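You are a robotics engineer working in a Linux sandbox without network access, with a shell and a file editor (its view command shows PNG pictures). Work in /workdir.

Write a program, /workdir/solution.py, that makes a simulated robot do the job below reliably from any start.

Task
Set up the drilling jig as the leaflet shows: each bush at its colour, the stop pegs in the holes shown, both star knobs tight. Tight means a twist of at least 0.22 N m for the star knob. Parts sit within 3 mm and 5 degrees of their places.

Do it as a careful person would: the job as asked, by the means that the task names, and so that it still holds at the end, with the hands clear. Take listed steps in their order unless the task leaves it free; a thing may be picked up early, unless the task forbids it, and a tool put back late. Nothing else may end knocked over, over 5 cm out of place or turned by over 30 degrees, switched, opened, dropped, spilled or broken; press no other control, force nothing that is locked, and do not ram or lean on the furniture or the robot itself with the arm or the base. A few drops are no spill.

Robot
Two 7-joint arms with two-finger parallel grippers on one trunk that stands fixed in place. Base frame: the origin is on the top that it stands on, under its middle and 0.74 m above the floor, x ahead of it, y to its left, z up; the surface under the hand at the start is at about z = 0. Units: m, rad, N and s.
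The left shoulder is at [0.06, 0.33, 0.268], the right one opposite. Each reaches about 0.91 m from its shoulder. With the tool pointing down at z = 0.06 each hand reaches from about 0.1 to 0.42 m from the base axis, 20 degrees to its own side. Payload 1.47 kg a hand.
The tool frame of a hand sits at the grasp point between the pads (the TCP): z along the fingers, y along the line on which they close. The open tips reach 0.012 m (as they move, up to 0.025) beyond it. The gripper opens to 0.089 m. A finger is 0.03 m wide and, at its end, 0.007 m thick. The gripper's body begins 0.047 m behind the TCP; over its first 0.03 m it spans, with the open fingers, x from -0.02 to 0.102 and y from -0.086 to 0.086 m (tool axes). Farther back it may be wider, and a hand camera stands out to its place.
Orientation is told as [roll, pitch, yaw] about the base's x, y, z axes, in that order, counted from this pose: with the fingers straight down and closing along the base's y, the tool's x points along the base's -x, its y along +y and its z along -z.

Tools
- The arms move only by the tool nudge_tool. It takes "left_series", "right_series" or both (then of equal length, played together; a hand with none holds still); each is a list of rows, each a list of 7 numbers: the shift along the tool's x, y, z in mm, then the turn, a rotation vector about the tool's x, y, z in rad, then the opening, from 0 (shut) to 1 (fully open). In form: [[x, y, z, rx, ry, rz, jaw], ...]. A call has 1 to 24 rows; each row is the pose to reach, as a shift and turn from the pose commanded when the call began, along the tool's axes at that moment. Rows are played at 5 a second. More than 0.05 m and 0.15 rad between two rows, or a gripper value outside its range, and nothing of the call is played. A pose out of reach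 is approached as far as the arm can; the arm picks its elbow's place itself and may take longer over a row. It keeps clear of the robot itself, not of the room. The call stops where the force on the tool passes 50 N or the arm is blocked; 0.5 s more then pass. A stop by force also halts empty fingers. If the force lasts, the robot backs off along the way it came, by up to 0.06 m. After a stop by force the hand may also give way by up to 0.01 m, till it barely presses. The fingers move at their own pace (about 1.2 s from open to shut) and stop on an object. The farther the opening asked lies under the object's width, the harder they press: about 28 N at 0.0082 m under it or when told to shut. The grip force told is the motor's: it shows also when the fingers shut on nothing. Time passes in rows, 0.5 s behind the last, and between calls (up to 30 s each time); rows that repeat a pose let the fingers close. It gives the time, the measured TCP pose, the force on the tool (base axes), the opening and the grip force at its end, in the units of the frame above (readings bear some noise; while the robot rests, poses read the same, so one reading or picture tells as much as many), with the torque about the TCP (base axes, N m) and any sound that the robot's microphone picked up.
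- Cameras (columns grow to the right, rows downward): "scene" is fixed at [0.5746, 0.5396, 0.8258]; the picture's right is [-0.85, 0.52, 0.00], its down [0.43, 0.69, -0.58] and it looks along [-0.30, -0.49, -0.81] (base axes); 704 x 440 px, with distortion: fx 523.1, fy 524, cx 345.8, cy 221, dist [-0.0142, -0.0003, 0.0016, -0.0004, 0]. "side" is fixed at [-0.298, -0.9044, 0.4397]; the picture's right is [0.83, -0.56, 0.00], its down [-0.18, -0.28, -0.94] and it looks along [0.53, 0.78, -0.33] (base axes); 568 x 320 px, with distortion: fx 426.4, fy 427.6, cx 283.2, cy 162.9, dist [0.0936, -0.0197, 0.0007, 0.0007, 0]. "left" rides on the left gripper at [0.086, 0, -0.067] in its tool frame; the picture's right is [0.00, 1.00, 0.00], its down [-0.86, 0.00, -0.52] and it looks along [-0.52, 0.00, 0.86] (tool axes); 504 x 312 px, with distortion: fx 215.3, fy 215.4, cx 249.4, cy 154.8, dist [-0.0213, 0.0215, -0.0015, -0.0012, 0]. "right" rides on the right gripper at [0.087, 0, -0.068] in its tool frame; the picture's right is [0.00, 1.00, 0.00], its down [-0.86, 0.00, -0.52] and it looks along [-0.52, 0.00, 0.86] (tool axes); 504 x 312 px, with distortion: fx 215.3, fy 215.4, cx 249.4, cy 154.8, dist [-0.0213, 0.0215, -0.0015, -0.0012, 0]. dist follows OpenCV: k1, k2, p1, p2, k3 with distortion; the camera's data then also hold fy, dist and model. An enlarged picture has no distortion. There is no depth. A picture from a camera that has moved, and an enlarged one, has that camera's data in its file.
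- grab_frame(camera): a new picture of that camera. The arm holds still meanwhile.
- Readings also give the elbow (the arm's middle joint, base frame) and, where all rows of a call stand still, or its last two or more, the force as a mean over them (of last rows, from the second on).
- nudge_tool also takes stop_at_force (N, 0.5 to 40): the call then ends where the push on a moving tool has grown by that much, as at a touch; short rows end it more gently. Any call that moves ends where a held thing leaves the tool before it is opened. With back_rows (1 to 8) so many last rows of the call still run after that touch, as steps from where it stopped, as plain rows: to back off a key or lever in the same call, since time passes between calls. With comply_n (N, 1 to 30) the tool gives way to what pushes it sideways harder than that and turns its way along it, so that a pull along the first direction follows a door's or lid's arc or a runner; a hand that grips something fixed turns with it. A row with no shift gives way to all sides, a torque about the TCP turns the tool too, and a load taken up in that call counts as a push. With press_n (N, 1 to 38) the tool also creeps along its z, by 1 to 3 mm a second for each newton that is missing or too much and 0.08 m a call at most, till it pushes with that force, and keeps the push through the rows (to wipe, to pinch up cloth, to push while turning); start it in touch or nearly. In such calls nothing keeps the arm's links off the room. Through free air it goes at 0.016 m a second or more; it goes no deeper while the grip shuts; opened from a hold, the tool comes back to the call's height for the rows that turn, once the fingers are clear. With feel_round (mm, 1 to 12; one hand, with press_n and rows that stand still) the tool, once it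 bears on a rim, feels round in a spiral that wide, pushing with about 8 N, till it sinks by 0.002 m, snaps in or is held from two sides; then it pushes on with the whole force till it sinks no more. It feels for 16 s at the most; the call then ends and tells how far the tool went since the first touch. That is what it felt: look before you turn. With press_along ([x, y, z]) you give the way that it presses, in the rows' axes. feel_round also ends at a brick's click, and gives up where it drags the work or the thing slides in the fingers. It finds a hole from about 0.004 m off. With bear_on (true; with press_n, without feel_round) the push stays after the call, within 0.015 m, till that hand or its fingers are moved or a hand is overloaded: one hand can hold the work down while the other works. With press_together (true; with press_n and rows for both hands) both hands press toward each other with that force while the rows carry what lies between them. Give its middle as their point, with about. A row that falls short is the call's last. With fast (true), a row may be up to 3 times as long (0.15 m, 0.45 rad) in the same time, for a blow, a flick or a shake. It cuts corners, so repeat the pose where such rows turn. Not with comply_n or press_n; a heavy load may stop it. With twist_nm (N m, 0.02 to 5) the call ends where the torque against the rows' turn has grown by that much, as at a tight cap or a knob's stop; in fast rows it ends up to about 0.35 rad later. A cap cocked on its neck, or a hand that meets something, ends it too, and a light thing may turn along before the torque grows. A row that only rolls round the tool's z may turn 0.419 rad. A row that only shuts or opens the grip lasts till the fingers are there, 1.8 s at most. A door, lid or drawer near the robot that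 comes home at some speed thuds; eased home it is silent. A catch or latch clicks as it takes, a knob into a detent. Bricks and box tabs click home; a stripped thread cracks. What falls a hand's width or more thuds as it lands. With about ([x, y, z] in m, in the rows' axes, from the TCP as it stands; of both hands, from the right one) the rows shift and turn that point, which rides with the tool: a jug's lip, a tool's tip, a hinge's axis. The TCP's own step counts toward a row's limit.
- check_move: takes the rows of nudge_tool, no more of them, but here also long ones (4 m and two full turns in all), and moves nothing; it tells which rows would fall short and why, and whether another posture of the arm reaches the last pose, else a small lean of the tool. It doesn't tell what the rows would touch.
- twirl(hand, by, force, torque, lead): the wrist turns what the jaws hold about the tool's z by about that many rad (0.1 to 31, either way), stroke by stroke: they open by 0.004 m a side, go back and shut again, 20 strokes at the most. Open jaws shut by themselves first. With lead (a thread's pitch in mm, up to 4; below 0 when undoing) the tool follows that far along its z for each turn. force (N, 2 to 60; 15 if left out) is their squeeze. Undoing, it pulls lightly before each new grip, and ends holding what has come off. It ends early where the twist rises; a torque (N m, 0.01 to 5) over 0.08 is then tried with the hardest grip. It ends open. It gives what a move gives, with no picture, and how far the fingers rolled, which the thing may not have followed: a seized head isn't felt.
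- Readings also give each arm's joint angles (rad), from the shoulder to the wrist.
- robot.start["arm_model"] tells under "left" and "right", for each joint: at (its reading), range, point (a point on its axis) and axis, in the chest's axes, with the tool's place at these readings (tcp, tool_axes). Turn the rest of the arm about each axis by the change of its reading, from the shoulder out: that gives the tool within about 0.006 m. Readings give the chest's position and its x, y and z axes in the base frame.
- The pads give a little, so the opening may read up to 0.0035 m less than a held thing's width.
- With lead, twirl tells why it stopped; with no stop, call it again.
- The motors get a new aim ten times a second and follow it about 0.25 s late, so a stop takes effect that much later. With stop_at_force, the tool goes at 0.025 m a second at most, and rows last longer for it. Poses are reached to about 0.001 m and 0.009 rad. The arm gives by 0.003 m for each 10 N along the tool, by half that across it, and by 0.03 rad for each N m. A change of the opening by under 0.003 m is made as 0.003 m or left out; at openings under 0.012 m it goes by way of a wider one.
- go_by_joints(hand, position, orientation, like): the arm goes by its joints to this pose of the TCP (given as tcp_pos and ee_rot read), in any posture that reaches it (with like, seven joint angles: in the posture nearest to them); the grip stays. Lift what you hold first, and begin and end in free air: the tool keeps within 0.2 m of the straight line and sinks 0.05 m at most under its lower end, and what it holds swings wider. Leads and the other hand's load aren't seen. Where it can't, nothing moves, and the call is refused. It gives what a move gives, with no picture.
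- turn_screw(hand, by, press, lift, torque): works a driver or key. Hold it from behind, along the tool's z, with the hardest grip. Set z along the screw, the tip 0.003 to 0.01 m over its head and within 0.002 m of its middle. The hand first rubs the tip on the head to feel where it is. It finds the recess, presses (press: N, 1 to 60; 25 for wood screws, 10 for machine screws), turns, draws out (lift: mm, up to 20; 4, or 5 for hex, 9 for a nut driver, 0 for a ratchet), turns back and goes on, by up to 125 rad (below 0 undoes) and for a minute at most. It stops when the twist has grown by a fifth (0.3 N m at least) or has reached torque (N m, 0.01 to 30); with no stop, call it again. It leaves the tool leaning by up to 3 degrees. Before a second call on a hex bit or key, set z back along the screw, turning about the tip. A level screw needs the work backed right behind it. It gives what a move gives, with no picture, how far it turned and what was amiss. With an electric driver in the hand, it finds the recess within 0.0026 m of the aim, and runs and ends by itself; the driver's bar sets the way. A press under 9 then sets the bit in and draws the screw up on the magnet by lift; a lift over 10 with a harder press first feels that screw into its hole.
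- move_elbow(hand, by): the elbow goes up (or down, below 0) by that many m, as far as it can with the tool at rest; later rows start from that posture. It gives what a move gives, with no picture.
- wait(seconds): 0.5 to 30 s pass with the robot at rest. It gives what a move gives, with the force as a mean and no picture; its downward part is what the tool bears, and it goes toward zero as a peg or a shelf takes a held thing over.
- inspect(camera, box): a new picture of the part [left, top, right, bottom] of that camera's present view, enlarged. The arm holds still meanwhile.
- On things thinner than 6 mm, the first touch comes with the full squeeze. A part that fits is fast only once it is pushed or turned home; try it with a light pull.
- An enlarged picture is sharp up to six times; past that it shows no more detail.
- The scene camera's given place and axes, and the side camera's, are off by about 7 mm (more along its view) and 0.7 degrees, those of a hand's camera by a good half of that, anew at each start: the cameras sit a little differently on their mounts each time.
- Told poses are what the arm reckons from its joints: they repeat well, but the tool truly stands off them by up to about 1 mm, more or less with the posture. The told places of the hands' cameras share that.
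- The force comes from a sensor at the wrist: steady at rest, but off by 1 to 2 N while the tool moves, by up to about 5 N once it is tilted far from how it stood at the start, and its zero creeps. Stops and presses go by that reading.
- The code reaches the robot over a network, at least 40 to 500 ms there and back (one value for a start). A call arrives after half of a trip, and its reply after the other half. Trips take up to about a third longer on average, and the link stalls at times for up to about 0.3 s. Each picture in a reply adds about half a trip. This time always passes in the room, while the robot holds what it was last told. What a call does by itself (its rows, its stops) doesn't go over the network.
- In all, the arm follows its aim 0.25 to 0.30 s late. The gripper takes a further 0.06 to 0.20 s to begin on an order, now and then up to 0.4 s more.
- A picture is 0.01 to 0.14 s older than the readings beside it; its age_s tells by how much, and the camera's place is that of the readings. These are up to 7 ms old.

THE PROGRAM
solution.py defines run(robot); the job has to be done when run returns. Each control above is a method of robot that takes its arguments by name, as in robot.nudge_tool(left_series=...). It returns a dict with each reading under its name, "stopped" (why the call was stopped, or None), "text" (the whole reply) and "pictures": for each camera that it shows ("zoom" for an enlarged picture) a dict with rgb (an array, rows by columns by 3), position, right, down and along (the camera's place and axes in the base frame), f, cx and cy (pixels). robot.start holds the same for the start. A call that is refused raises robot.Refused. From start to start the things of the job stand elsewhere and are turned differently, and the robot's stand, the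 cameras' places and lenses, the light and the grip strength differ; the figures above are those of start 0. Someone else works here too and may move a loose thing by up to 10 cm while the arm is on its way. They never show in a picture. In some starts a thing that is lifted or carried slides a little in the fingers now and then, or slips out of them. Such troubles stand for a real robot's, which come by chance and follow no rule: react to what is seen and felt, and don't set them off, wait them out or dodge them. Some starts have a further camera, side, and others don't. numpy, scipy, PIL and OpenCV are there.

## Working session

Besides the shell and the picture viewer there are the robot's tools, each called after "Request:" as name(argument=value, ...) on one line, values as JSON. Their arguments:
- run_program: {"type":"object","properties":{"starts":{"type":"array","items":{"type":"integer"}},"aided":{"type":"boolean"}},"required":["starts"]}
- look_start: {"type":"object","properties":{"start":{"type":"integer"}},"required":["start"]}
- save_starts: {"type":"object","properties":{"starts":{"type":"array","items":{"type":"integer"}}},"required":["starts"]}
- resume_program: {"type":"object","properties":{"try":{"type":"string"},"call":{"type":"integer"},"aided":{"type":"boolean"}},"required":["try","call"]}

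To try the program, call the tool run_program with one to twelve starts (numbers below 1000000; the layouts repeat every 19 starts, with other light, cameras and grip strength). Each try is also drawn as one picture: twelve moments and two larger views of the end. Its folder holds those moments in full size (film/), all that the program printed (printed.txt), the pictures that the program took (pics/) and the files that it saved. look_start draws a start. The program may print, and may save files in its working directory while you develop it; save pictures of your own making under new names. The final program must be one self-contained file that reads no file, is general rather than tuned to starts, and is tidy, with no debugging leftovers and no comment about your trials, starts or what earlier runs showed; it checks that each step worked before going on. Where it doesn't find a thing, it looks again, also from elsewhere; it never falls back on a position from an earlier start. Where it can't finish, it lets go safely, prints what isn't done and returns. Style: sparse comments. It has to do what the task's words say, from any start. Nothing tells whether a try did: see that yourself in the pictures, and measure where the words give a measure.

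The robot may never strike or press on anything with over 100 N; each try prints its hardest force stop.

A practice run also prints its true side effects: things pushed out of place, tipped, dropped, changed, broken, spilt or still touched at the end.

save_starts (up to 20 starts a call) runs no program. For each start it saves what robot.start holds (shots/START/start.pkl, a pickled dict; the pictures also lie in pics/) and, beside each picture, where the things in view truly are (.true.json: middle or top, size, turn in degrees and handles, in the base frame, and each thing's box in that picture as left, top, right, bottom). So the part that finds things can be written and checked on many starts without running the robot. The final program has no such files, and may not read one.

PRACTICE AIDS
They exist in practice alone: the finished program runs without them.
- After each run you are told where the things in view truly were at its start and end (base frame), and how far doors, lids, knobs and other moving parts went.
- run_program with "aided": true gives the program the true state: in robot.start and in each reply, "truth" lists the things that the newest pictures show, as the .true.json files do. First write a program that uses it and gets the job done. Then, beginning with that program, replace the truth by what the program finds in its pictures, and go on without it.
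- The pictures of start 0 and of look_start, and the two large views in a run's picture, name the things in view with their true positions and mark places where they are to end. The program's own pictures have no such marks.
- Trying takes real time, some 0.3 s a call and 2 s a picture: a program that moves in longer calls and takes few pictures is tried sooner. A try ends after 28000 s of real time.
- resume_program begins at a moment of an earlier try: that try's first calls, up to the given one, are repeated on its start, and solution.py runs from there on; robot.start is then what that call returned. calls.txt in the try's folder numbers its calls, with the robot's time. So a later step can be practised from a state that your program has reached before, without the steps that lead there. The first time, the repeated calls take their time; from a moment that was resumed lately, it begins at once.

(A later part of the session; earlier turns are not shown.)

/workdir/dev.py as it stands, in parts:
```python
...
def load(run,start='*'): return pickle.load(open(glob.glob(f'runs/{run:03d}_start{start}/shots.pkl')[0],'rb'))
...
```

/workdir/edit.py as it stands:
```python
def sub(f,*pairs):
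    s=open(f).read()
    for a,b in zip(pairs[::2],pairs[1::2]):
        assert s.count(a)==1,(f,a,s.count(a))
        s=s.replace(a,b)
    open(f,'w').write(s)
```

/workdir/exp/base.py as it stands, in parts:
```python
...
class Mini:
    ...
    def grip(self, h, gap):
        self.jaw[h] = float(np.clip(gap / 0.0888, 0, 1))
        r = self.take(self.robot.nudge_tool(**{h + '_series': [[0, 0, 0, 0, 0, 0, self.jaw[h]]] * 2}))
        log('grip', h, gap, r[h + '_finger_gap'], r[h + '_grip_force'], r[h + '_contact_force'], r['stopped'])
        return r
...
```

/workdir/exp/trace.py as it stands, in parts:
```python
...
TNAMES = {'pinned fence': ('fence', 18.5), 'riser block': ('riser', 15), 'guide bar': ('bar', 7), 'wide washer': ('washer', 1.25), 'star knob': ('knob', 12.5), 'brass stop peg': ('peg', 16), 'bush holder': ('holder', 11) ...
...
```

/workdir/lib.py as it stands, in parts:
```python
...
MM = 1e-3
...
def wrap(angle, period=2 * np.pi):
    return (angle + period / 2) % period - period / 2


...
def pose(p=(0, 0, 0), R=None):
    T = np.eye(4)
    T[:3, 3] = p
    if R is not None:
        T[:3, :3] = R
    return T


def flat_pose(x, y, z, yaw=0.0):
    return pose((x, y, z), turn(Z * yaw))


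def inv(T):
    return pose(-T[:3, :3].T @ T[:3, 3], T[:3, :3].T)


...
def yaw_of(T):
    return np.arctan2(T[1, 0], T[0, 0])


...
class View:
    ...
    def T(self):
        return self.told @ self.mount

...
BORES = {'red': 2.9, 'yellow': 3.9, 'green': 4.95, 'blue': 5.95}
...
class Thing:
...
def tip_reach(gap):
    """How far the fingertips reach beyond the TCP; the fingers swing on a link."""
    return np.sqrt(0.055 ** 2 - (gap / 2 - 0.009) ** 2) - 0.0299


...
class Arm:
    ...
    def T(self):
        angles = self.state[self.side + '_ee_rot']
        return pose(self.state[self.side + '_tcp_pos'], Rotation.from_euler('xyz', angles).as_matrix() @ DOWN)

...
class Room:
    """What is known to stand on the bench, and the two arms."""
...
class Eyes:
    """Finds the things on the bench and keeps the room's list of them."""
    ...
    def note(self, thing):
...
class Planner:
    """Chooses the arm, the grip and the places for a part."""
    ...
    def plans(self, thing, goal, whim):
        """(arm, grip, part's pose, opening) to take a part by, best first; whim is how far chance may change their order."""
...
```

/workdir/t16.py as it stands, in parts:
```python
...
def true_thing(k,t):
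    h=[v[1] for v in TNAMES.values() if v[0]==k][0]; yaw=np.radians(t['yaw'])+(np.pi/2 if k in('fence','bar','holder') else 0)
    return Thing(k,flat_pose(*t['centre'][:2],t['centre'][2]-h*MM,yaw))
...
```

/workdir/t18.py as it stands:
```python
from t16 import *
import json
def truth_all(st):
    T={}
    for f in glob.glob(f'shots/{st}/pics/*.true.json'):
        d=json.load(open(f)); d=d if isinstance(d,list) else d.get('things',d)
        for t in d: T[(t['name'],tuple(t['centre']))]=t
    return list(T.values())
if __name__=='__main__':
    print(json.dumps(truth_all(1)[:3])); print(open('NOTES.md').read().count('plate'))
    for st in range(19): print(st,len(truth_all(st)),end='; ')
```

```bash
        off_axis = np.hypot(*inv(tool)[:2, 3]) > 2.5 * MM and thing.kind == 'knob'
        if off_axis or lean_of(tool) > (0.05 if thing.kind == 'knob' else 0.52):
            return iter(())
        return self.places(arm, thing, tool, width, shifted(goal, Z * EARLY.get(thing.kind, 0) * MM))

    def plans(self, thing, goal, whim):
        """(arm, grip, part's pose, opening) to take a part by, best first; whim is how far chance may change their order."""
        found = []
        for grip in GRIPS[thing.kind]:
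            if sum(plan[0] < grip.cost + 0.1 - whim for plan in found) >= 5:
                break
            for arm in self.room.arms:
                picks = list(itertools.islice(self.picks(arm, thing, grip), 2))
                if picks:
                    then = next(self.seats(arm, thing, grip.T, grip.width, goal), (REGRIP_COST,))[0]
                    found += [(grip.cost + cost + then, arm, grip, T, gap) for cost, T, gap in picks]
        for grip, arm in itertools.product(PASSES[thing.kind] * bool(tilt_of(thing.T) > 0.6), self.room.arms):
            for cost, T, gap in itertools.islice(self.picks(arm, thing, grip), 2):
                found.append((PASS_COST + grip.cost + cost, arm, grip, T, gap))
        found.sort(key=lambda plan: plan[0] + whim * self.chance.random())
        log('plans', thing.kind, len(found), ' | '.join(f'{c:.2f} {a.side[0]} g{g.cost:.2f} lean{lean_of(g.T):.2f} gap{gap * 1e3:.0f} r{a.polar(T @ g.T)[1]:.3f} tw{a.polar(T @ g.T)[5]:.1f}' for c, a, g, T, gap in found[:3]))
        return [plan[1:] for plan in found]

    def resting_places(self, arm, goal):
        """Free places on the bench for the held part; with a goal, such as it can go straight there from."""
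        thing, room = arm.held, self.room
        solids = room.solids()[1:]
        spots = grid((0.3, 0), 0.16, 0.52, 0.02).reshape(-1, 3)
        spots = spots[np.abs(spots[:, 1] - room.plate.T[1, 3]) < 0.53]
        free = np.min([s.distance(spots + Z * 0.005) for s in solids], axis=0) - min(thing.shape.radius, 0.03)
        cost = 30 * np.maximum(0.06 - free, 0) + np.linalg.norm(spots - arm.T[:3, 3], axis=1)
        for spot in spots[np.argsort(cost)[:360:3]]:
            for yaw in (0, 0.8, 1.6, 2.4) if thing.kind in ('fence', 'bar', 'riser') else (0,):
                T = flat_pose(*spot, yaw)
                if clearance(np.vstack([s.surface(0.01) for s in thing.solids(T)]), solids) < 0.02:
                    continue
                place = next(self.places(arm, thing, inv(arm.grasp), arm.gap, T), None)
                if place and (goal is None or any(next(self.picks(other, thing, grip, place[1]), None)
                                                  and next(self.seats(other, thing, grip.T, grip.width, goal), None)
                                                  for grip in GRIPS[thing.kind][:8] for other in room.arms)):
                    yield place[1]

    def meetings(self, giver, taker):
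        """(part's pose in the air, taker's tool in the part's frame, its width) for a hand-over."""
        thing, room, give = giver.held, self.room, inv(giver.grasp)
        hand = [s.moved(give) for s in HAND_BODY + finger_solids(giver.gap) + finger_solids(giver.gap + 0.012)]
        options = []
        for grip in GRIPS[thing.kind]:
            for T in variants(thing.kind, np.eye(4))[::3 if thing.kind in ROUND else 1] if lean_of(grip.T) < 0.01 else ():
                free = hand_room(T @ grip.T, grip.width + 0.012, hand)
                if free > 1.5 * MM:
                    options.append((0.5 * grip.cost + 2 * np.exp(-free / 0.005), T @ grip.T, grip.width))
        solids, across = room.solids(), unit(taker.base - giver.base)
        for _, take, width in sorted(options, key=lambda option: option[0])[:8]:
            apart = unit(give[:3, 2] - take[:3, 2])
            down = unit(np.cross(apart, np.cross(give[:3, 2] + take[:3, 2] + 0.05 * give[:3, 0], apart)))
            for roll, point in itertools.product((0, -0.5, 0.5, 1.57, -1.57, 3.14), ((0.3, 0, 0.3), (0.36, 0, 0.38))):
                R = np.column_stack([across, -Z, np.cross(across, -Z)]) @ np.array([apart, down, np.cross(apart, down)])
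                T = pose(point, turn(Y * roll) @ R)
                if all(clearance(apply(at, HAND_POINTS), solids) > 0.04 and room.posture(arm, at) is not None
                       for arm, tool in ((giver, give), (taker, take)) for at in (T @ tool, backed(T @ tool, 0.08))):
                    yield T, take, width
                    break
E
cat > src/52_hands.py <<'E'
# ---------------------------------------------------------------- taking and carrying

IN_HAND = np.array([3, 0.7, 3, 1, 5, 1])


def corners_of(thing, T=None, grow=1.25):
    points = apply(thing.T if T is None else T, thing.shape.hull)
    middle = (points.min(0) + points.max(0)) / 2
    return middle + (points - middle) * grow


def hover_for(thing):
    return 0.12 if thing.shape.radius > 0.05 else 0.07


class Hands:
    """Takes parts, passes them from hand to hand and sets them down."""

    def __init__(self, room, eyes):
        self.room, self.eyes, self.planner = room, eyes, Planner(room)

    def pick(self, thing, goal, whim):
        """The arm that now holds the part; None if the part has shifted, so that the grip has to be chosen anew."""
        room = self.room
        for arm, grip, T, gap in self.planner.plans(thing, goal, whim)[:10]:
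            if room.travel(arm, backed(T @ grip.T, hover_for(thing))) and arm.reaches([T @ grip.T]):
                break
        else:
            raise Trouble(f'no grip on the {thing.name} can be reached')
        arm.set_gap(gap + 0.02)
        tool = inv(thing.T) @ T @ grip.T
        distance, angle = self.eyes.look_again(arm, thing)
        if distance > 2.5 * MM or angle > 0.07:
            return None
        at = thing.T @ tool
        flat = thing.kind == 'washer' and thing.T[2, 3] < 3 * MM
        self.close_on(arm, thing, at, grip.width, gap, 2 * MM * flat)
        self.note_hold(arm)
        on_jig = room.plate.solids()[0].distance(thing.middle * [1, 1, 0]) < 1e-6
        up = shifted(arm.aim, Z * (0.022 + ENTRIES[thing.kind] * MM * on_jig))
        if arm.follow([up], step=0.01, stop_at_force=35) or arm.follow([backed(arm.aim, 0.04)], step=0.02):
            raise Trouble(f'the {thing.name} could not be lifted')
        return arm

    def close_on(self, arm, thing, at, width, gap, beyond=0.0):
        """beyond: how far the fingertips feel on for the surface under a thin part."""
        arm.opening = gap
        arm.follow([at], step=0.01, stop_at_force=5)
        if between(arm.T, at)[0] > 3 * MM:
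            raise Trouble(f'the fingers met something on their way to the {thing.name}')
        if beyond:
            arm.follow([shifted(at, -Z * 2 * beyond)], step=0.5 * MM, stop_at_force=2)
        arm.set_gap(0.0)
        if abs(arm.gap - width) > 4 * MM:
            arm.set_gap(gap)
            raise Trouble(f'the fingers missed the {thing.name}')
        arm.held, arm.width, arm.grasp, arm.bias = thing, width, inv(arm.T) @ thing.T, np.zeros(3)

    def note_hold(self, arm):
        """Sees how the closing fingers have centred and turned the part, and notes how it looks there."""
        thing = arm.held
        view = arm.look(corners_of(thing))
        axes, back = view.tool[:3, :3], inv(view.tool)
        T, score = fit([view], thing.shape, thing.T, (2, 3, 0.1, 1.5, 1.5, 4), 3 * MM, axes=axes)
        if score > 0.3:
            free = back @ fit([view], thing.shape, T, IN_HAND, 2 * MM, axes=axes)[0]
            moved = apply(back @ T, thing.shape.middle) - apply(arm.grasp, thing.shape.middle)
            log('hold', thing.kind, round(score, 2), moved * 1e3, np.degrees(turn_of((back @ T)[:3, :3] @ arm.grasp[:3, :3].T)))
            arm.grasp = shifted(free, apply(arm.grasp, thing.shape.middle) + moved * Y - apply(free, thing.shape.middle))
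            arm.bias = (free - arm.grasp)[:3, 3]

    def has_slid(self, arm):
        """Measures the part in the fingers anew."""
        thing, was = arm.held, arm.grasp
        if arm.is_empty:
            raise Trouble(f'the {thing.name} has left the fingers')
        view = arm.look(corners_of(thing, arm.T @ was, 1.25 + 0.01 / thing.shape.radius))
        tries = [(0, 0, 0, 1)] + [(x, z, angle, 1.5) for x, z, angle in itertools.product((-6, 0, 6), (0, 6), (-0.25, 0, 0.25))]
        best, most = None, 0.0
        for x, z, angle, wide in tries:
            start = shifted(moved_by(was, np.r_[x * MM, 0, z * MM, 0, angle, 0], apply(inv(was), Z * 0.018)), arm.bias)
            T, score = fit([view], thing.shape, view.tool @ start, wide * IN_HAND, wide * 3 * MM, axes=view.tool[:3, :3])
            if score > most + 0.03:
                best, most = T, score
            if most > 0.55:
                break
        if most < 0.3:
            raise Trouble(f'the {thing.name} is not to be seen in the fingers')
        now = shifted(inv(view.tool) @ best, -arm.bias)
        distance, angle = between(was, now)
        log('held', thing.kind, round(most, 2), (now - was)[:3, 3] * 1e3, np.degrees(turn_of(now[:3, :3] @ was[:3, :3].T)))
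        slid = distance > 1.8 * MM or angle > 0.035
        if slid:
            arm.grasp = now
        return slid

    def let_go(self, arm, T):
        thing = arm.held
        arm.set_gap(arm.width + 0.007)
        arm.held, thing.T = None, T
        top = backed(arm.aim, 0.03)
        if arm.follow([top], step=0.01, stop_at_force=6):
            arm.set_gap(arm.width + 0.014)
            if arm.follow([top], step=0.01, stop_at_force=6):
                raise Trouble(f'the fingers caught on something beside the {thing.name}')
        arm.follow([backed(arm.aim, hover_for(thing) - 0.03)])
        arm.set_gap(arm.width + 0.03)

    def set_down(self, arm, goal=None):
        """Stands the held part on a free place on the bench."""
        thing, room = arm.held, self.room
        for T in itertools.islice(self.planner.resting_places(arm, goal), 6):
            if room.travel(arm, shifted(T @ inv(arm.grasp), Z * 0.06)) and arm.reaches([T @ inv(arm.grasp)]):
                self.has_slid(arm)
                at = T @ inv(arm.grasp)
                arm.follow([shifted(at, Z * 0.004)], step=0.01, stop_at_force=4) \
                    or arm.follow([shifted(at, -Z * 0.004)], step=0.001, stop_at_force=2.5)
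                log('>> set down', (arm.T - at)[:3, 3] * 1e3)
                if arm.T[2, 3] < at[2, 3] + 0.003:
                    return self.let_go(arm, T)
                arm.follow([shifted(arm.aim, Z * 0.06)])
        raise Trouble(f'there is no place to set the {thing.name} down')

    def hand_over(self, giver):
        """Passes the held part to the other hand, which takes it from its top."""
        room, thing, taker = self.room, giver.held, self.room.other(giver)
        for T, take, width in itertools.islice(self.planner.meetings(giver, taker), 6):
            if (room.travel(giver, T @ inv(giver.grasp)) and room.travel(taker, backed(T @ take, 0.08), alone=False)
                    and taker.reaches([T @ take])):
                break
        else:
            raise Trouble(f'the hands find no way to pass the {thing.name}')
        taker.set_gap(width + 0.03)
        self.has_slid(giver)
        thing.T = giver.T @ giver.grasp
        views = [arm.look(corners_of(thing, grow=1.5)) for arm in (giver, taker)]
        views[1].screens += [s.moved(giver.T) for s in finger_solids(giver.gap)]
        thing.T, score = fit(views, thing.shape, thing.T, (2, 2, 2, 2, 2, 2), 3 * MM)
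        log('meeting', round(score, 2), (thing.T - giver.T @ giver.grasp)[:3, 3] * 1e3, np.degrees(turn_of(thing.T[:3, :3] @ (giver.T @ giver.grasp)[:3, :3].T)))
        if score < 0.3:
            raise Trouble(f'the {thing.name} is not to be seen between the hands')
        self.close_on(taker, thing, thing.T @ take, width, width + 0.012)
        giver.set_gap(giver.width + 0.012)
        giver.held = None
        giver.follow([backed(giver.aim, 0.08)], step=0.01, stop_at_force=8)
        self.note_hold(taker)
        return taker
E
cat > src/54_fitter.py <<'E'
# ---------------------------------------------------------------- putting parts in their seats

PITCH, TIGHT, STROKE = 1.25 * MM, 0.3, 4 * np.pi / 3
PUSH_FITS = ('peg', *BORES)
SEATED = 2.2 * MM


class Fitter(Hands):
    """Brings a held part to its seat, which is told in the frame of the part that it goes on."""

    def bring(self, arm, base, seat):
        """Takes the part over its seat. Returns the seat as seen from there; None if this grasp won't do."""
        room, thing = self.room, arm.held
        for _ in range(3):
            for _, T, _ in itertools.islice(self.planner.seats(arm, thing, inv(arm.grasp), arm.width, base.T @ seat), 5):
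                T = shifted(T, -Z * EARLY.get(thing.kind, 0) * MM)
                at = T @ inv(arm.grasp)
                if room.travel(arm, shifted(at, Z * (ENTRIES[thing.kind] * MM + 0.045))) and arm.reaches([at]):
                    break
            else:
                return None
            if not self.has_slid(arm):
                return self.sighted(arm, base, arm.look(cube(T[:3, 3], 0.045))) @ inv(base.T) @ T
        return None

    def sighted(self, arm, base, view):
        """The base's pose as this arm's camera has it."""
        T = arm.plate if base is self.room.plate else base.T
        screens = self.room.low([base]) + (arm.held.solids(view.tool @ arm.grasp) if arm.held else [])
        seen, score = fit([view], base.shape, T, (1, 1, 0.3, 0, 0, 0.3), 1.5 * MM, screens)
        log('base', round(score, 2), (seen - T)[:3, 3] * 1e3, round(np.degrees(yaw_of(seen) - yaw_of(T)), 2))
        return seen if score > 0.45 else T

    def push(self, arm, floor, most, zero, step=MM):
        """Goes down, giving way sideways, till the tool is down to floor or pushes with most. Returns its height."""
        for _ in range(50):
            force, height = arm.force - zero, arm.T[2, 3]
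            if force[2] > most or height < floor or (arm.held and arm.is_empty):
                break
            if np.abs(force).max() < 1 and height > floor + 3 * MM:
                if not arm.follow([shifted(arm.aim, Z * (floor + MM - arm.aim[2, 3]))], step=2 * MM, stop_at_force=3):
                    continue
                arm.nudge([arm.aim] * 2)
                force = arm.force - zero
            side = 0.25 * MM * force[:2] * (np.linalg.norm(force[:2]) > 0.6)
            if arm.nudge([shifted(arm.aim, [*side, -step])] * 2)['stopped']:
                break
        return arm.T[2, 3]

    def relax(self, arm):
        arm.nudge([pose(arm.T[:3, 3], arm.aim[:3, :3])] * 2)

    def insert(self, arm, goal):
        """Lowers the part into its seat and lets go."""
        thing = arm.held
        kind, at, entry = thing.kind, goal @ inv(arm.grasp), ENTRIES[thing.kind] * MM
        level, tight = at[2, 3], kind in PUSH_FITS
        arm.follow([shifted(at, Z * (entry + 0.04))])
        if arm.follow([shifted(at, Z * (entry + 0.003))], step=0.01, stop_at_force=4):
            raise Trouble(f'the {thing.name} met something over its seat')
        arm.nudge([arm.aim] * 2)
        zero = arm.force
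        if kind == 'knob':
            self.start_thread(arm, shifted(at, Z * (entry - 0.004)))
            return self.screw_down(arm, goal)
        floor = level + (entry - 6 * MM if tight else -MM)
        allowed = entry - 3.5 * MM if tight else max(EARLY.get(kind, 0) + 1, 2) * MM
        above = self.push(arm, floor, 6, zero) - level
        log('>> probe', kind, (arm.T - at)[:3, 3] * 1e3, 'depth', round((entry - above) * 1e3, 1), 'tool x', at[:2, 0])
        if above > (entry - 1.5 * MM if tight else allowed) and not arm.is_empty:
            arm.nudge([arm.aim] * 4, press_n=8, feel_round=3 if tight else 4, press_along=(arm.aim[:3, :3].T @ -Z).tolist())
            arm.aim = pose(arm.T[:3, 3], arm.aim[:3, :3])
            above = arm.T[2, 3] - level
        if above < entry - 1.2 * MM and (tight or above > allowed):
            above = self.push(arm, floor, 14, zero) - level
        self.relax(arm)
        log('>> in', kind, (arm.T - at)[:3, 3] * 1e3, round(above * 1e3, 1), 'x err', round((arm.T - at)[:2, 3] @ unit(at[:2, 0]) * 1e3, 2), 'y err', round((arm.T - at)[:2, 3] @ unit(at[:2, 1]) * 1e3, 2))
        if arm.is_empty or above > allowed:
            raise Trouble(f'the {thing.name} did not find its way in')
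        self.let_go(arm, goal)

    def room_to_roll(self, arm):
        return STROKE / 2 - arm.chain.spin * arm.q[6]

    def start_thread(self, arm, at):
        """Sets the knob on the stud, turns it a little and tries with a light pull whether the thread has taken."""
        arm.follow([at], step=MM, stop_at_force=3)
        log('>> probe knob', (arm.T - at)[:3, 3] * 1e3 - [0, 0, 4], 'x err', round((arm.T - at)[:2, 3] @ unit(at[:2, 0]) * 1e3, 2))
        arm.roll(float(np.clip(self.room_to_roll(arm) + 0.5, 0.5, 1.6)), PITCH, twist_nm=TIGHT)
        down = arm.aim
        if not arm.follow([backed(down, 0.006)], step=MM, stop_at_force=4) or arm.is_empty:
            raise Trouble('the knob did not take the thread')
        arm.follow([down])

    def centre_on_grip(self, arm):
        """Moves the aim to where a fixed part in the fingers has drawn the hand."""
        across = arm.aim[:3, 1]
        return shifted(arm.aim, across * 1.2 * (across @ (arm.T - arm.aim)[:3, 3]))

    def screw_down(self, arm, goal):
        """Turns the knob on the stud, stroke by stroke, until it is tight, and lets go."""
        knob = arm.held
        try:
            for _ in range(18):
                aim = self.centre_on_grip(arm)
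                arm.set_gap(0.047)
                arm.nudge([aim] * 2)
                zero = arm.torque[2]
                back = np.floor((STROKE + 0.3 - self.room_to_roll(arm)) / (np.pi / 3)) * np.pi / 3
                if back > 0:
                    arm.roll(-back)
                arm.set_gap(0.0)
                if arm.is_empty:
                    raise Trouble('the knob has come off its stud')
                arm.nudge([self.centre_on_grip(arm)] * 2)
                stopped = arm.roll(float(np.clip(self.room_to_roll(arm), 0.5, STROKE)), PITCH, twist_nm=TIGHT + 0.02)
                for _ in range(4 * bool(stopped)):
                    arm.nudge([arm.aim] * 3)
                    log('>> twist', round(zero - arm.torque[2], 2), (arm.T @ arm.grasp - goal)[:3, 3] * 1e3)
                    if zero - arm.torque[2] > TIGHT:
                        knob.tight = True
                        return
                    arm.roll(0.2, twist_nm=max(0.03, TIGHT + 0.02 - zero + arm.torque[2]))
            raise Trouble('the knob did not become tight')
        finally:
            arm.width = 0.04
            self.let_go(arm, pose(goal[:3, 3], turn(Z * yaw_of(arm.T @ arm.grasp))))

    def tighten(self, knob, goal):
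        """Takes hold of a knob that sits on its stud, and screws it down."""
        grip = GRIPS['knob'][0]
        ways = [(cost, arm, T, gap) for arm in self.room.arms for cost, T, gap in self.planner.picks(arm, knob, grip)]
        for _, arm, T, gap in sorted(ways, key=lambda way: way[0])[:6]:
            if self.room.travel(arm, backed(T @ grip.T, 0.06)) and arm.reaches([T @ grip.T]):
                arm.set_gap(gap)
                knob.T = T
                self.close_on(arm, knob, T @ grip.T, grip.width, gap)
                return self.screw_down(arm, goal)
        raise Trouble('the knob cannot be reached on its stud')

    def press_home(self, thing, goal):
        """Pushes on a part's top with the fingertips. Returns the arm, and how high over its seat the part ends."""
        gap, ways = 0.011 * (thing.kind in ('riser', 'washer')), []
        for lean, arm in itertools.product((0.0, -0.15, 0.15), self.room.arms):
            R = tool_down(0, lean)
            tool = pose(Z * thing.shape.hull[:, 2].max() - R @ [np.sign(lean) * -0.016, 0, tip_reach(gap)], R)
            stands = self.planner.stands(arm, variants(thing.kind, shifted(goal, Z * 2 * MM)), tool, (gap,), thing)
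            ways += [(cost + 8 * abs(lean) + sum(between(arm.T, T @ tool)), arm, shifted(T, -Z * 2 * MM) @ tool)
                     for cost, T, _ in itertools.islice(stands, 12 if not lean else 2)]
        for _, arm, at in sorted(ways, key=lambda way: way[0])[:5]:
            high = max(thing.T[2, 3] - goal[2, 3], 0)
            if self.room.travel(arm, shifted(at, Z * (high + 0.04))) and arm.reaches([at]):
                arm.set_gap(gap)
                zero = arm.force
                arm.follow([shifted(at, Z * (high + 0.003))], step=0.006, stop_at_force=3)
                above = self.push(arm, at[2, 3] - 0.003, 36 if thing.kind in PUSH_FITS else 15, zero, 2 * MM) - at[2, 3]
                log('>> pressed', thing.kind, round(above * 1e3, 1), (arm.T - at)[:3, 3] * 1e3)
                self.relax(arm)
                arm.follow([shifted(arm.aim, Z * hover_for(thing))], step=0.02)
                arm.set_gap(0.05)
                return arm, above
        raise Trouble(f'the {thing.name} cannot be pressed home')

    def find_in_seat(self, arm, thing, base, goal):
        """Looks whether the part is upright in or over its seat, and brings its pose up to date. Returns its height or None."""
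        kind, entry = thing.kind, ENTRIES[thing.kind] * MM
        middle = apply(goal, thing.shape.middle)
        for aside in (None, 0.0, 2.0)[arm is None:]:
            arm = arm if aside is None else self.eyes.come_close(middle, thing.shape.radius, aside)
            if arm is None:
                continue
            view = arm.look(cube(middle + Z * entry / 4, thing.shape.radius + 0.012 + entry / 4))
            seat = self.sighted(arm, base, view) @ inv(base.T) @ goal
            play = 0.5 if thing.shape.radius > 0.05 else 0.15
            slack = (play, play, 3, 2, 2, {'knob': 10, 'riser': 8}.get(kind, 0 if kind in ROUND else 1))
            yaws = {'knob': (0, 0.35, 0.7), 'riser': (0, 0.3, -0.3)}.get(kind, (0,))
            fits = [fit([view], thing.shape, seat @ flat_pose(0, 0, z, yaw), slack, 3 * MM, self.room.low([thing]))
                    for z in np.arange(0, entry + MM, max(0.004, entry / 8)) for yaw in yaws]
            T, score = max(fits, key=lambda f: f[1] - 3 * abs(f[0][2, 3] - seat[2, 3]))
            log('>> seen', kind, round(score, 2), round(painted(view, thing.shape, T)[0], 2), (T - seat)[:3, 3] * 1e3, round(np.degrees(tilt_of(T)), 1), round(np.degrees(yaw_of(inv(seat) @ T)), 1))
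            if score > (0.25 if kind == 'washer' else 0.4) and tilt_of(T) < np.radians(7):
                thing.T = flat_pose(*T[:2, 3], goal[2, 3] + T[2, 3] - seat[2, 3], yaw_of(T))
                return T[2, 3] - seat[2, 3]
        return None

    def settle(self, arm, thing, base, goal):
        """Sees that a part is in its seat, and presses or screws it home where that is needed."""
        pressed = False
        for _ in range(4):
            height = self.find_in_seat(arm, thing, base, goal)
            if height is None:
                return False
            if thing.kind == 'knob':
                if thing.tight:
                    return height < SEATED
                self.tighten(thing, goal)
                arm = None
            elif pressed or (abs(height) < SEATED and thing.kind not in PUSH_FITS):
                thing.T[2, 3] = goal[2, 3]
                return True
            else:
                arm, above = self.press_home(thing, goal)
                pressed = abs(above) < SEATED
        return False
E
cat > src/60_job.py <<'E'
# ---------------------------------------------------------------- the job

ATTEMPTS = 14


class Job:
    def __init__(self, robot):
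        self.room = Room(robot)
        self.eyes = Eyes(self.room)
        self.hands = Fitter(self.room, self.eyes)
        self.lost_at = self.at_hand = None
        self.left_to_do = ['everything']

    def look_round(self):
        """Finds the jig and the parts and reads the leaflet. Returns the steps: (kind, kind of its base, seat in mm)."""
        room, eyes = self.room, self.eyes
        for arm in room.arms:
            arm.follow([shifted(arm.T, Z * max(0.0, 0.37 - arm.T[2, 3]))])
        for arm in room.arms:
            room.park(arm)
        eyes.find_plate()
        eyes.find_leaflet()
        for arm in room.arms[::-1]:
            eyes.learn_camera(arm)
        eyes.find_leaflet()
        pegs = eyes.read_leaflet()
        eyes.take_stock()
        log('STOCK', pegs, eyes.missing()); compare(room, room.arms[0].robot.start)
        if not room.all_of('bar'):
            raise Trouble('the guide bar was not found')
        steps = [('fence', 'plate', (32, 0, 5))] + [('riser', 'plate', (*stud, PLATE_TOP)) for stud in STUDS]
        steps += [('bar', 'plate', (10, 0, 48))] + [('washer', 'plate', (*stud, BAR_TOP)) for stud in STUDS]
        steps += [('knob', 'plate', (*stud, BAR_TOP + 2.5)) for stud in STUDS]
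        steps += [(colour, 'bar', (*hole, 0.5)) for colour, hole in zip(room.all_of('bar')[0].marks, BUSH_HOLES)]
        return steps + [('peg', 'plate', (*hole, 4)) for hole in pegs]

    def loose(self, kind, goal, failures):
        """A part of this kind that is not in the jig yet."""
        room = self.room
        for afresh in (False, True):
            if afresh:
                room.things = [t for t in room.things if t.fitted or t is room.plate]
            if kind in self.eyes.missing():
                self.eyes.take_stock(self.lost_at)
            things = [t for t in room.all_of(kind) if not t.fitted]
            if things:
                return sorted(things, key=lambda t: np.linalg.norm(t.middle - goal[:3, 3]))[failures // 5 % len(things)]
        raise Missing(f'a {NAMES[kind]} was not found')

    def holder(self):
        return next((arm for arm in self.room.arms if arm.held), None)

    def advance(self, kind, base, seat, failures):
        """Takes a step as far as it goes in one go. True once the part sits in its place."""
        hands, goal, arm = self.hands, base.T @ seat, self.holder()
        regrip = arm is not None and failures % 3 == 0
        if arm is None:
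            thing = self.at_hand
            if thing and np.linalg.norm((thing.T - goal)[:2, 3]) < 0.015 and hands.settle(None, thing, base, goal):
                return True
            if thing and thing.doubtful:
                self.room.things.remove(thing)
                self.lost_at, self.at_hand = thing.middle, None
            self.at_hand = self.loose(kind, goal, failures)
            arm = hands.pick(self.at_hand, goal, 0.25 * max(failures - 1, 0))
            if arm is None:
                return False
        if lean_of(arm.grasp) > 1.1:
            arm = hands.hand_over(arm)
        seen = None if regrip else hands.bring(arm, base, seat)
        if seen is None:
            hands.set_down(arm, goal)
            return False
        hands.insert(arm, seen)
        if not hands.settle(arm, self.at_hand, base, goal):
            self.at_hand.tight = False
            raise Trouble(f'the {NAMES[kind]} does not sit in its place')
        return True

    def recover(self):
        """Draws the hands back. A part that will not come along is let go."""
        for arm in self.room.arms:
            arm.call('wait', seconds=0.7)
            if arm.T[2, 3] < 0.16:
                self.hands.relax(arm)
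                up = shifted(arm.aim, Z * 0.075)
                if arm.follow([up], step=0.01, stop_at_force=25) and not (arm.held and arm.is_empty):
                    self.hands.relax(arm)
                    self.drop_hold(arm)
                    arm.set_gap(arm.gap + 0.008)
                    arm.follow([up], step=0.01, stop_at_force=10)
            if arm.held and arm.is_empty:
                self.drop_hold(arm)
        if self.at_hand and not self.holder():
            self.at_hand.doubtful = True

    def drop_hold(self, arm):
        if arm.held:
            arm.held.T, arm.held = arm.T @ arm.grasp, None

    def do(self, kind, base_kind, place):
        base, seat, failures = self.room.all_of(base_kind)[0], pose(np.array(place) * MM), 0
        self.at_hand = None
        for attempt in range(ATTEMPTS):
            log('STEP', kind, place, attempt)
            try:
                if self.advance(kind, base, seat, failures):
                    self.at_hand.fitted = True
                    return
            except Missing:
                raise
            except Trouble as trouble:
                print(f'Trying again: {trouble}.'); log('TROUBLE', trouble)
                failures += 1
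                self.recover()
        raise Trouble(f'the {NAMES[kind]} could not be put in its place')

    def work(self):
        steps = self.look_round()
        for done, step in enumerate(steps):
            self.left_to_do = [NAMES[kind] for kind, _, _ in steps[done:]]
            self.do(*step)
        self.left_to_do = []

    def clear_hands(self):
        for arm in self.room.arms:
            if arm.held:
                self.hands.set_down(arm)
            self.room.park(arm)


def run(robot):
    job = Job(robot)
    for part in (job.work, job.clear_hands):
        try:
            part()
        except Trouble as trouble:
            print(f'Stopped: {trouble}.'); log('STOPPED', trouble)
    print('Not done: ' + ', '.join(job.left_to_do) if job.left_to_do else 'The jig is set up.')
E
python3 - <<'E'
from edit import sub
sub('src/14_parts.py', "        self.fitted = False\n", "        self.fitted = self.tight = self.doubtful = False\n")
sub('exp/trace.py', "*(('q', self.q.round(2)) if name == 'go_by_joints' else ()), extra)", "*(('q', self.q.round(2)) if name == 'go_by_joints' or 'twist_nm' in kw or 'reach' in extra else ()), extra)",
 "'like', 'hand', 'camera')}", "'like', 'hand', 'camera', 'press_along')}",
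 "    print(*a, file=LOG, flush=True)", "    print(re.sub(r'np.float64\\(([^)]*)\\)', r'\\1', ' '.join(map(str, a))), file=LOG, flush=True)", "import pickle, time", "import pickle, time, re")
E
./mk exp/trace.py; cat t14.py | head -20
```

```text
2093 solution.py
from dev import *
import lib, types
lib.log=print
def sv(s):
    v=View(s['data'],s['mount'],s['hue']); v.tool=s['T'][s['hand']]; v.screens=[b.moved(v.tool) for b in lib.finger_solids(s['gap'][s['hand']])]
    if v.hue is None: v.hue=bench_hue(v)
    return v
def truth_of(S,name): 
    return list({tuple(t['centre']):t for s in S for t in s['truth'] or [] if t['name']==name}.values())
if __name__=='__main__':
    ims=[]
    for st in (96,100,112,113):
        S=load(15,st); R=pickle.load(open(f'runs/015_start{st}/room.pkl','rb'))
        i=[k for k,s in enumerate(S) if 'leaflet' in s][0]
        t=truth_of(S,'leaflet')[0]; T=flat_pose(*t['centre'][:2],0,np.radians(t['yaw']+90))@pose((-.0965,0,0))
        print(t)
        v=sv(S[i-1]); ims.append(ortho(v,0,-0.03,0.33,-0.24,0.24,0.0007,T@SHEET))
    sheet(ims,'tmp/a.png',2,(686,514))
```

```bash
cd /workdir && python3 - <<'E'
from edit import sub
sub('src/52_hands.py', "flat = thing.kind == 'washer' and thing.T[2, 3] < 3 * MM", "flat = thing.kind == 'washer' and thing.T[2, 3] < at[2, 3] - tip_reach(grip.width)")
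sub('src/54_fitter.py', "            if height is None:\n                return False\n", "            if height is None or (thing.kind == 'riser' and abs(wrap(yaw_of(inv(goal) @ thing.T), np.pi / 2)) > 0.06):\n                return False\n")
E
./mk exp/trace.py; cat > t21.py <<'E'
from t16 import *
from t18 import truth_all
lib.compare=lambda *a:None
G={'fence':(32,0,5),'riser':(10,100,18),'bar':(10,0,48),'washer':(10,100,62),'knob':(10,100,64.5),'peg':(-42,80,4),**dict.fromkeys(BORES,(10,54,48.5))}
def make(st):
    room=Room(types.SimpleNamespace(start=pickle.load(open(f'shots/{st}/start.pkl','rb')))); E=Eyes(room); TR=truth_all(st)
    t=[t for t in TR if t['name']=='leaflet'][0]; room.leaflet=flat_pose(*t['centre'][:2],0,np.radians(t['yaw']+90))@pose((-.0965,0,0))
    room.plate=Thing('plate',flat_pose(min(.355,max(.255,t['centre'][0]-.26)),t['centre'][1],0)); room.things.append(room.plate)
    for t in TR:
        if t['name'] in TNAMES and t['tilt']<5: E.note(true_thing(TNAMES[t['name']][0],t))
    return room,E,TR
if __name__=='__main__':
  for st in map(int,sys.argv[1:]):
    lib.log=lambda *a:None
    room,E,TR=make(st); P=Planner(room); pl=room.plate.T; print('==',st,pl[:2,3])
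    for th in room.things[1:]:
        if th.kind=='holder': continue
        msg=[]; lib.log=lambda *a:msg.append(a)
        t=time.time(); goal=pl@pose(np.array(G[th.kind])*MM); pp=P.plans(th,goal,0); dt=time.time()-t
        if not pp or pp[0][1].cost>0.01 or dt>1.5: print('  ',th.kind,(th.middle*1e3).round(),'%.1fs'%dt,len(pp),msg[0][3].split('|')[0])
E
timeout 550 python3 t21.py 0 1 2 4 6 7 8 9 10 11 12 14 15 18
```

```text
2093 solution.py
== 0 [ 0.304 -0.032]
   red [ 357. -270.   29.] 1.7s 16 0.32 r g0.00 lean0.00 gap36 r0.303 tw0.9 
   green [ 358. -310.   29.] 1.8s 16 0.33 r g0.00 lean0.00 gap36 r0.299 tw1.0 
   riser [ 79. 208.  15.] 0.4s 12 1.47 l g0.90 lean0.45 gap50 r0.129 tw0.1 
   washer [187. 375.  23.] 1.3s 19 1.17 l g0.60 lean0.30 gap38 r0.141 tw0.2 
   peg [ 202. -428.   23.] 0.8s 12 0.48 r g0.30 lean0.15 gap36 r0.175 tw-0.1 
   riser [127. -21.  15.] 0.4s 18 0.35 r g0.23 lean0.00 gap50 r0.321 tw-0.9 
   washer [173. 329.  23.] 1.1s 13 1.81 l g1.13 lean0.45 gap38 r0.115 tw-0.0 
   knob [ 103. -228.   19.] 0.3s 11 2.73 r g0.90 lean0.45 gap49 r0.117 tw0.1 
   knob [ 223. -308.   19.] 3.2s 86 0.46 l g0.00 lean0.00 gap49 r0.658 tw1.5 
== 1 [ 0.259 -0.024]
   red [ 216. -320.   20.] 1.2s 26 0.69 l g0.23 lean0.00 gap36 r0.671 tw1.3 
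   yellow [ 209. -175.   20.] 4.3s 20 0.73 l g0.23 lean0.00 gap36 r0.534 tw-0.3 
   blue [ 240. -226.   20.] 0.6s 10 0.23 r g0.23 lean0.00 gap36 r0.216 tw0.0 
   riser [160. 258.  15.] 0.4s 11 1.47 l g0.90 lean0.45 gap50 r0.128 tw-0.4 
   washer [215. 392.  23.] 3.3s 27 0.79 l g0.53 lean0.15 gap38 r0.177 tw0.5 
   riser [112.  12.  15.] 0.5s 12 0.45 l g0.40 lean0.00 gap50 r0.322 tw1.2 
   washer [220. 344.  23.] 2.7s 36 0.81 r g0.23 lean0.00 gap38 r0.695 tw-1.2 
   peg [ 227. -448.   23.] 0.6s 7 0.25 r g0.23 lean0.00 gap36 r0.212 tw0.2 
   knob [ 117. -404.   19.] 0.1s 1 3.36 r g1.53 lean0.45 gap49 r0.109 tw0.3
== 2 [ 0.351 -0.133]
   fence [ 479. -336.   26.] 0.4s 14 0.90 r g0.56 lean0.00 gap32 r0.417 tw-1.5 
   green [ 562. -380.   20.] 2.5s 30 1.06 r g0.60 lean0.30 gap36 r0.504 tw-1.6 
   riser [141. 214.  15.] 1.2s 24 1.52 l g0.90 lean0.45 gap50 r0.146 tw-0.7 
   knob [ 230. -295.   19.] 2.4s 110 0.48 l g0.00 lean0.00 gap49 r0.648 tw1.5 
== 4 [0.355 0.022]
   fence [ 236. -424.   26.] 0.2s 8 0.76 r g0.56 lean0.00 gap32 r0.214 tw-0.9 
   yellow [ 398. -196.   29.] 3.2s 24 0.44 r g0.00 lean0.00 gap36 r0.364 tw0.1 
   green [ 398. -275.   29.] 3.0s 24 0.44 r g0.00 lean0.00 gap36 r0.342 tw0.1 
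   blue [ 482. -178.   20.] 6.4s 35 0.89 l g0.23 lean0.00 gap36 r0.666 tw-2.3 
== 6 [0.354 0.126]
   fence [ 155. -160.   26.] 0.4s 16 0.71 l g0.56 lean0.00 gap32 r0.476 tw0.4 
   red [ 357. -119.   20.] 1.2s 24 0.41 l g0.23 lean0.00 gap36 r0.533 tw0.9 
   green [332. -35.  20.] 1.3s 24 0.26 l g0.23 lean0.00 gap36 r0.462 tw-0.5 
   blue [425.  -4.  20.] 8.4s 36 1.91 l g0.93 lean0.15 gap36 r0.490 tw0.3 
   washer [190. 490.  23.] 0.7s 8 0.28 l g0.23 lean0.00 gap38 r0.214 tw-0.1 
   riser [189. 220.  15.] 0.7s 28 0.94 l g0.73 lean0.15 gap50 r0.182 tw-0.7 
   washer [168. 447.  23.] 2.6s 28 1.27 l g0.83 lean0.30 gap38 r0.158 tw-0.0 
== 7 [0.355 0.095]
   fence [ 232. -344.   26.] 0.6s 23 1.53 r g0.86 lean0.15 gap32 r0.188 tw-0.9 
   yellow [387.  -5.  20.] 9.1s 0 
   peg [ 398. -215.   31.] 2.3s 32 0.48 r g0.00 lean0.00 gap36 r0.357 tw-0.1 
== 8 [0.288 0.163]
   riser [142. 220.  15.] 0.8s 15 1.29 l g0.83 lean0.30 gap50 r0.146 tw0.6 
   peg [ 233. -315.   23.] 1.6s 44 0.69 l g0.23 lean0.00 gap36 r0.672 tw1.0 
   riser [211. 283.  15.] 0.8s 6 1.99 l g1.43 lean0.30 gap50 r0.150 tw-0.1 
   washer [161. 394.  23.] 0.5s 13 1.14 l g0.83 lean0.30 gap38 r0.134 tw-0.1 
   knob [ 152. -216.   19.] 1.2s 39 2.35 r g0.60 lean0.30 gap49 r0.151 tw-0.3 
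== 9 [0.255 0.13 ]
   washer [155. 368.  23.] 0.7s 10 1.81 l g1.13 lean0.45 gap38 r0.105 tw-0.1 
   peg [ 159. -290.   23.] 0.9s 12 2.29 r g1.13 lean0.45 gap36 r0.108 tw0.3 
   riser [135. 247.  15.] 0.4s 10 1.46 l g0.90 lean0.45 gap50 r0.117 tw0.2 
   washer [169. 322.  23.] 0.9s 12 1.81 l g1.13 lean0.45 gap38 r0.112 tw0.1 
   knob [ 158. -244.   19.] 0.6s 10 2.58 r g0.83 lean0.30 gap49 r0.142 tw0.3 
== 10 [0.331 0.219]
   fence [ 162. -193.   26.] 0.6s 28 0.87 l g0.56 lean0.00 gap32 r0.532 tw1.6 
   red [ 398. -135.   29.] 3.3s 32 0.57 l g0.00 lean0.00 gap36 r0.575 tw-0.1 
   yellow [398. -55.  29.] 2.6s 36 0.45 l g0.00 lean0.00 gap36 r0.512 tw0.1 
   green [ 590. -204.   20.] 2.6s 50 0.63 r g0.00 lean0.00 gap36 r0.545 tw0.5 
   riser [237. 227.  15.] 1.4s 58 0.70 l g0.53 lean0.15 gap50 r0.200 tw0.5 
   riser [131. 191.  15.] 0.9s 34 1.15 l g0.83 lean0.30 gap50 r0.152 tw0.1 
   peg [ 357. -334.   23.] 1.7s 36 0.45 r g0.00 lean0.00 gap36 r0.297 tw-0.1 
== 11 [ 0.337 -0.102]
   fence [ 196. -267.   25.] 0.7s 19 1.94 r g1.56 lean0.30 gap32 r0.164 tw-1.0 
   red [ 582. -347.   20.] 2.6s 18 1.26 r g0.60 lean0.30 gap36 r0.523 tw-1.5 
   blue [ 398. -295.   29.] 1.9s 16 0.32 r g0.00 lean0.00 gap36 r0.340 tw-0.1 
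   riser [146. 205.  15.] 0.5s 17 0.95 l g0.60 lean0.30 gap50 r0.155 tw-0.4 
   knob [ 329. -362.   19.] 5.0s 149 0.01 r g0.00 lean0.00 gap49 r0.271 tw-0.4 
== 12 [0.315 0.101]
   riser [179. 203.  15.] 0.7s 21 0.72 l g0.53 lean0.15 gap50 r0.183 tw-0.5 
   washer [211. 357.  23.] 2.4s 31 1.16 l g0.60 lean0.30 gap38 r0.160 tw0.3 
   washer [195. 311.  23.] 2.2s 27 1.27 l g0.83 lean0.30 gap38 r0.135 tw0.1 
   peg [ 211. -303.   23.] 2.4s 44 1.18 l g0.53 lean0.15 gap36 r0.651 tw1.6 
   knob [79. 58. 19.] 2.7s 96 0.84 l g0.40 lean0.00 gap49 r0.273 tw2.2 
   knob [ 139. -232.   19.] 1.2s 22 2.73 r g0.90 lean0.45 gap49 r0.132 tw0.5 
== 14 [0.355 0.053]
   red [ 411. -214.   29.] 3.1s 24 0.49 r g0.00 lean0.00 gap36 r0.369 tw0.7 
   green [ 410. -254.   29.] 2.8s 24 0.49 r g0.00 lean0.00 gap36 r0.358 tw0.8 
   washer [160. 377.  23.] 0.9s 15 1.81 l g1.13 lean0.45 gap38 r0.113 tw-0.1 
   peg [ 409. -294.   31.] 1.9s 24 0.41 r g0.00 lean0.00 gap36 r0.351 tw0.9 
   washer [187. 337.  23.] 1.1s 16 1.16 l g0.60 lean0.30 gap38 r0.133 tw-0.2 
   knob [ 183. -206.   19.] 2.2s 118 0.31 l g0.00 lean0.00 gap49 r0.550 tw2.0 Traceback (most recent call last):
  File "/workdir/t21.py", line 15, in <module>
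    room,E,TR=make(st); P=Planner(room); pl=room.plate.T; print('==',st,pl[:2,3])
              ~~~~^^^^
  File "/workdir/t21.py", line 7, in make
    t=[t for t in TR if t['name']=='leaflet'][0]; room.leaflet=flat_pose(*t['centre'][:2],0,np.radians(t['yaw']+90))@pose((-.0965,0,0))
      ~~~~~~~~~~~~~~~~~~~~~~~~~~~~~~~~~~~~~~~^^^
IndexError: list index out of range
```

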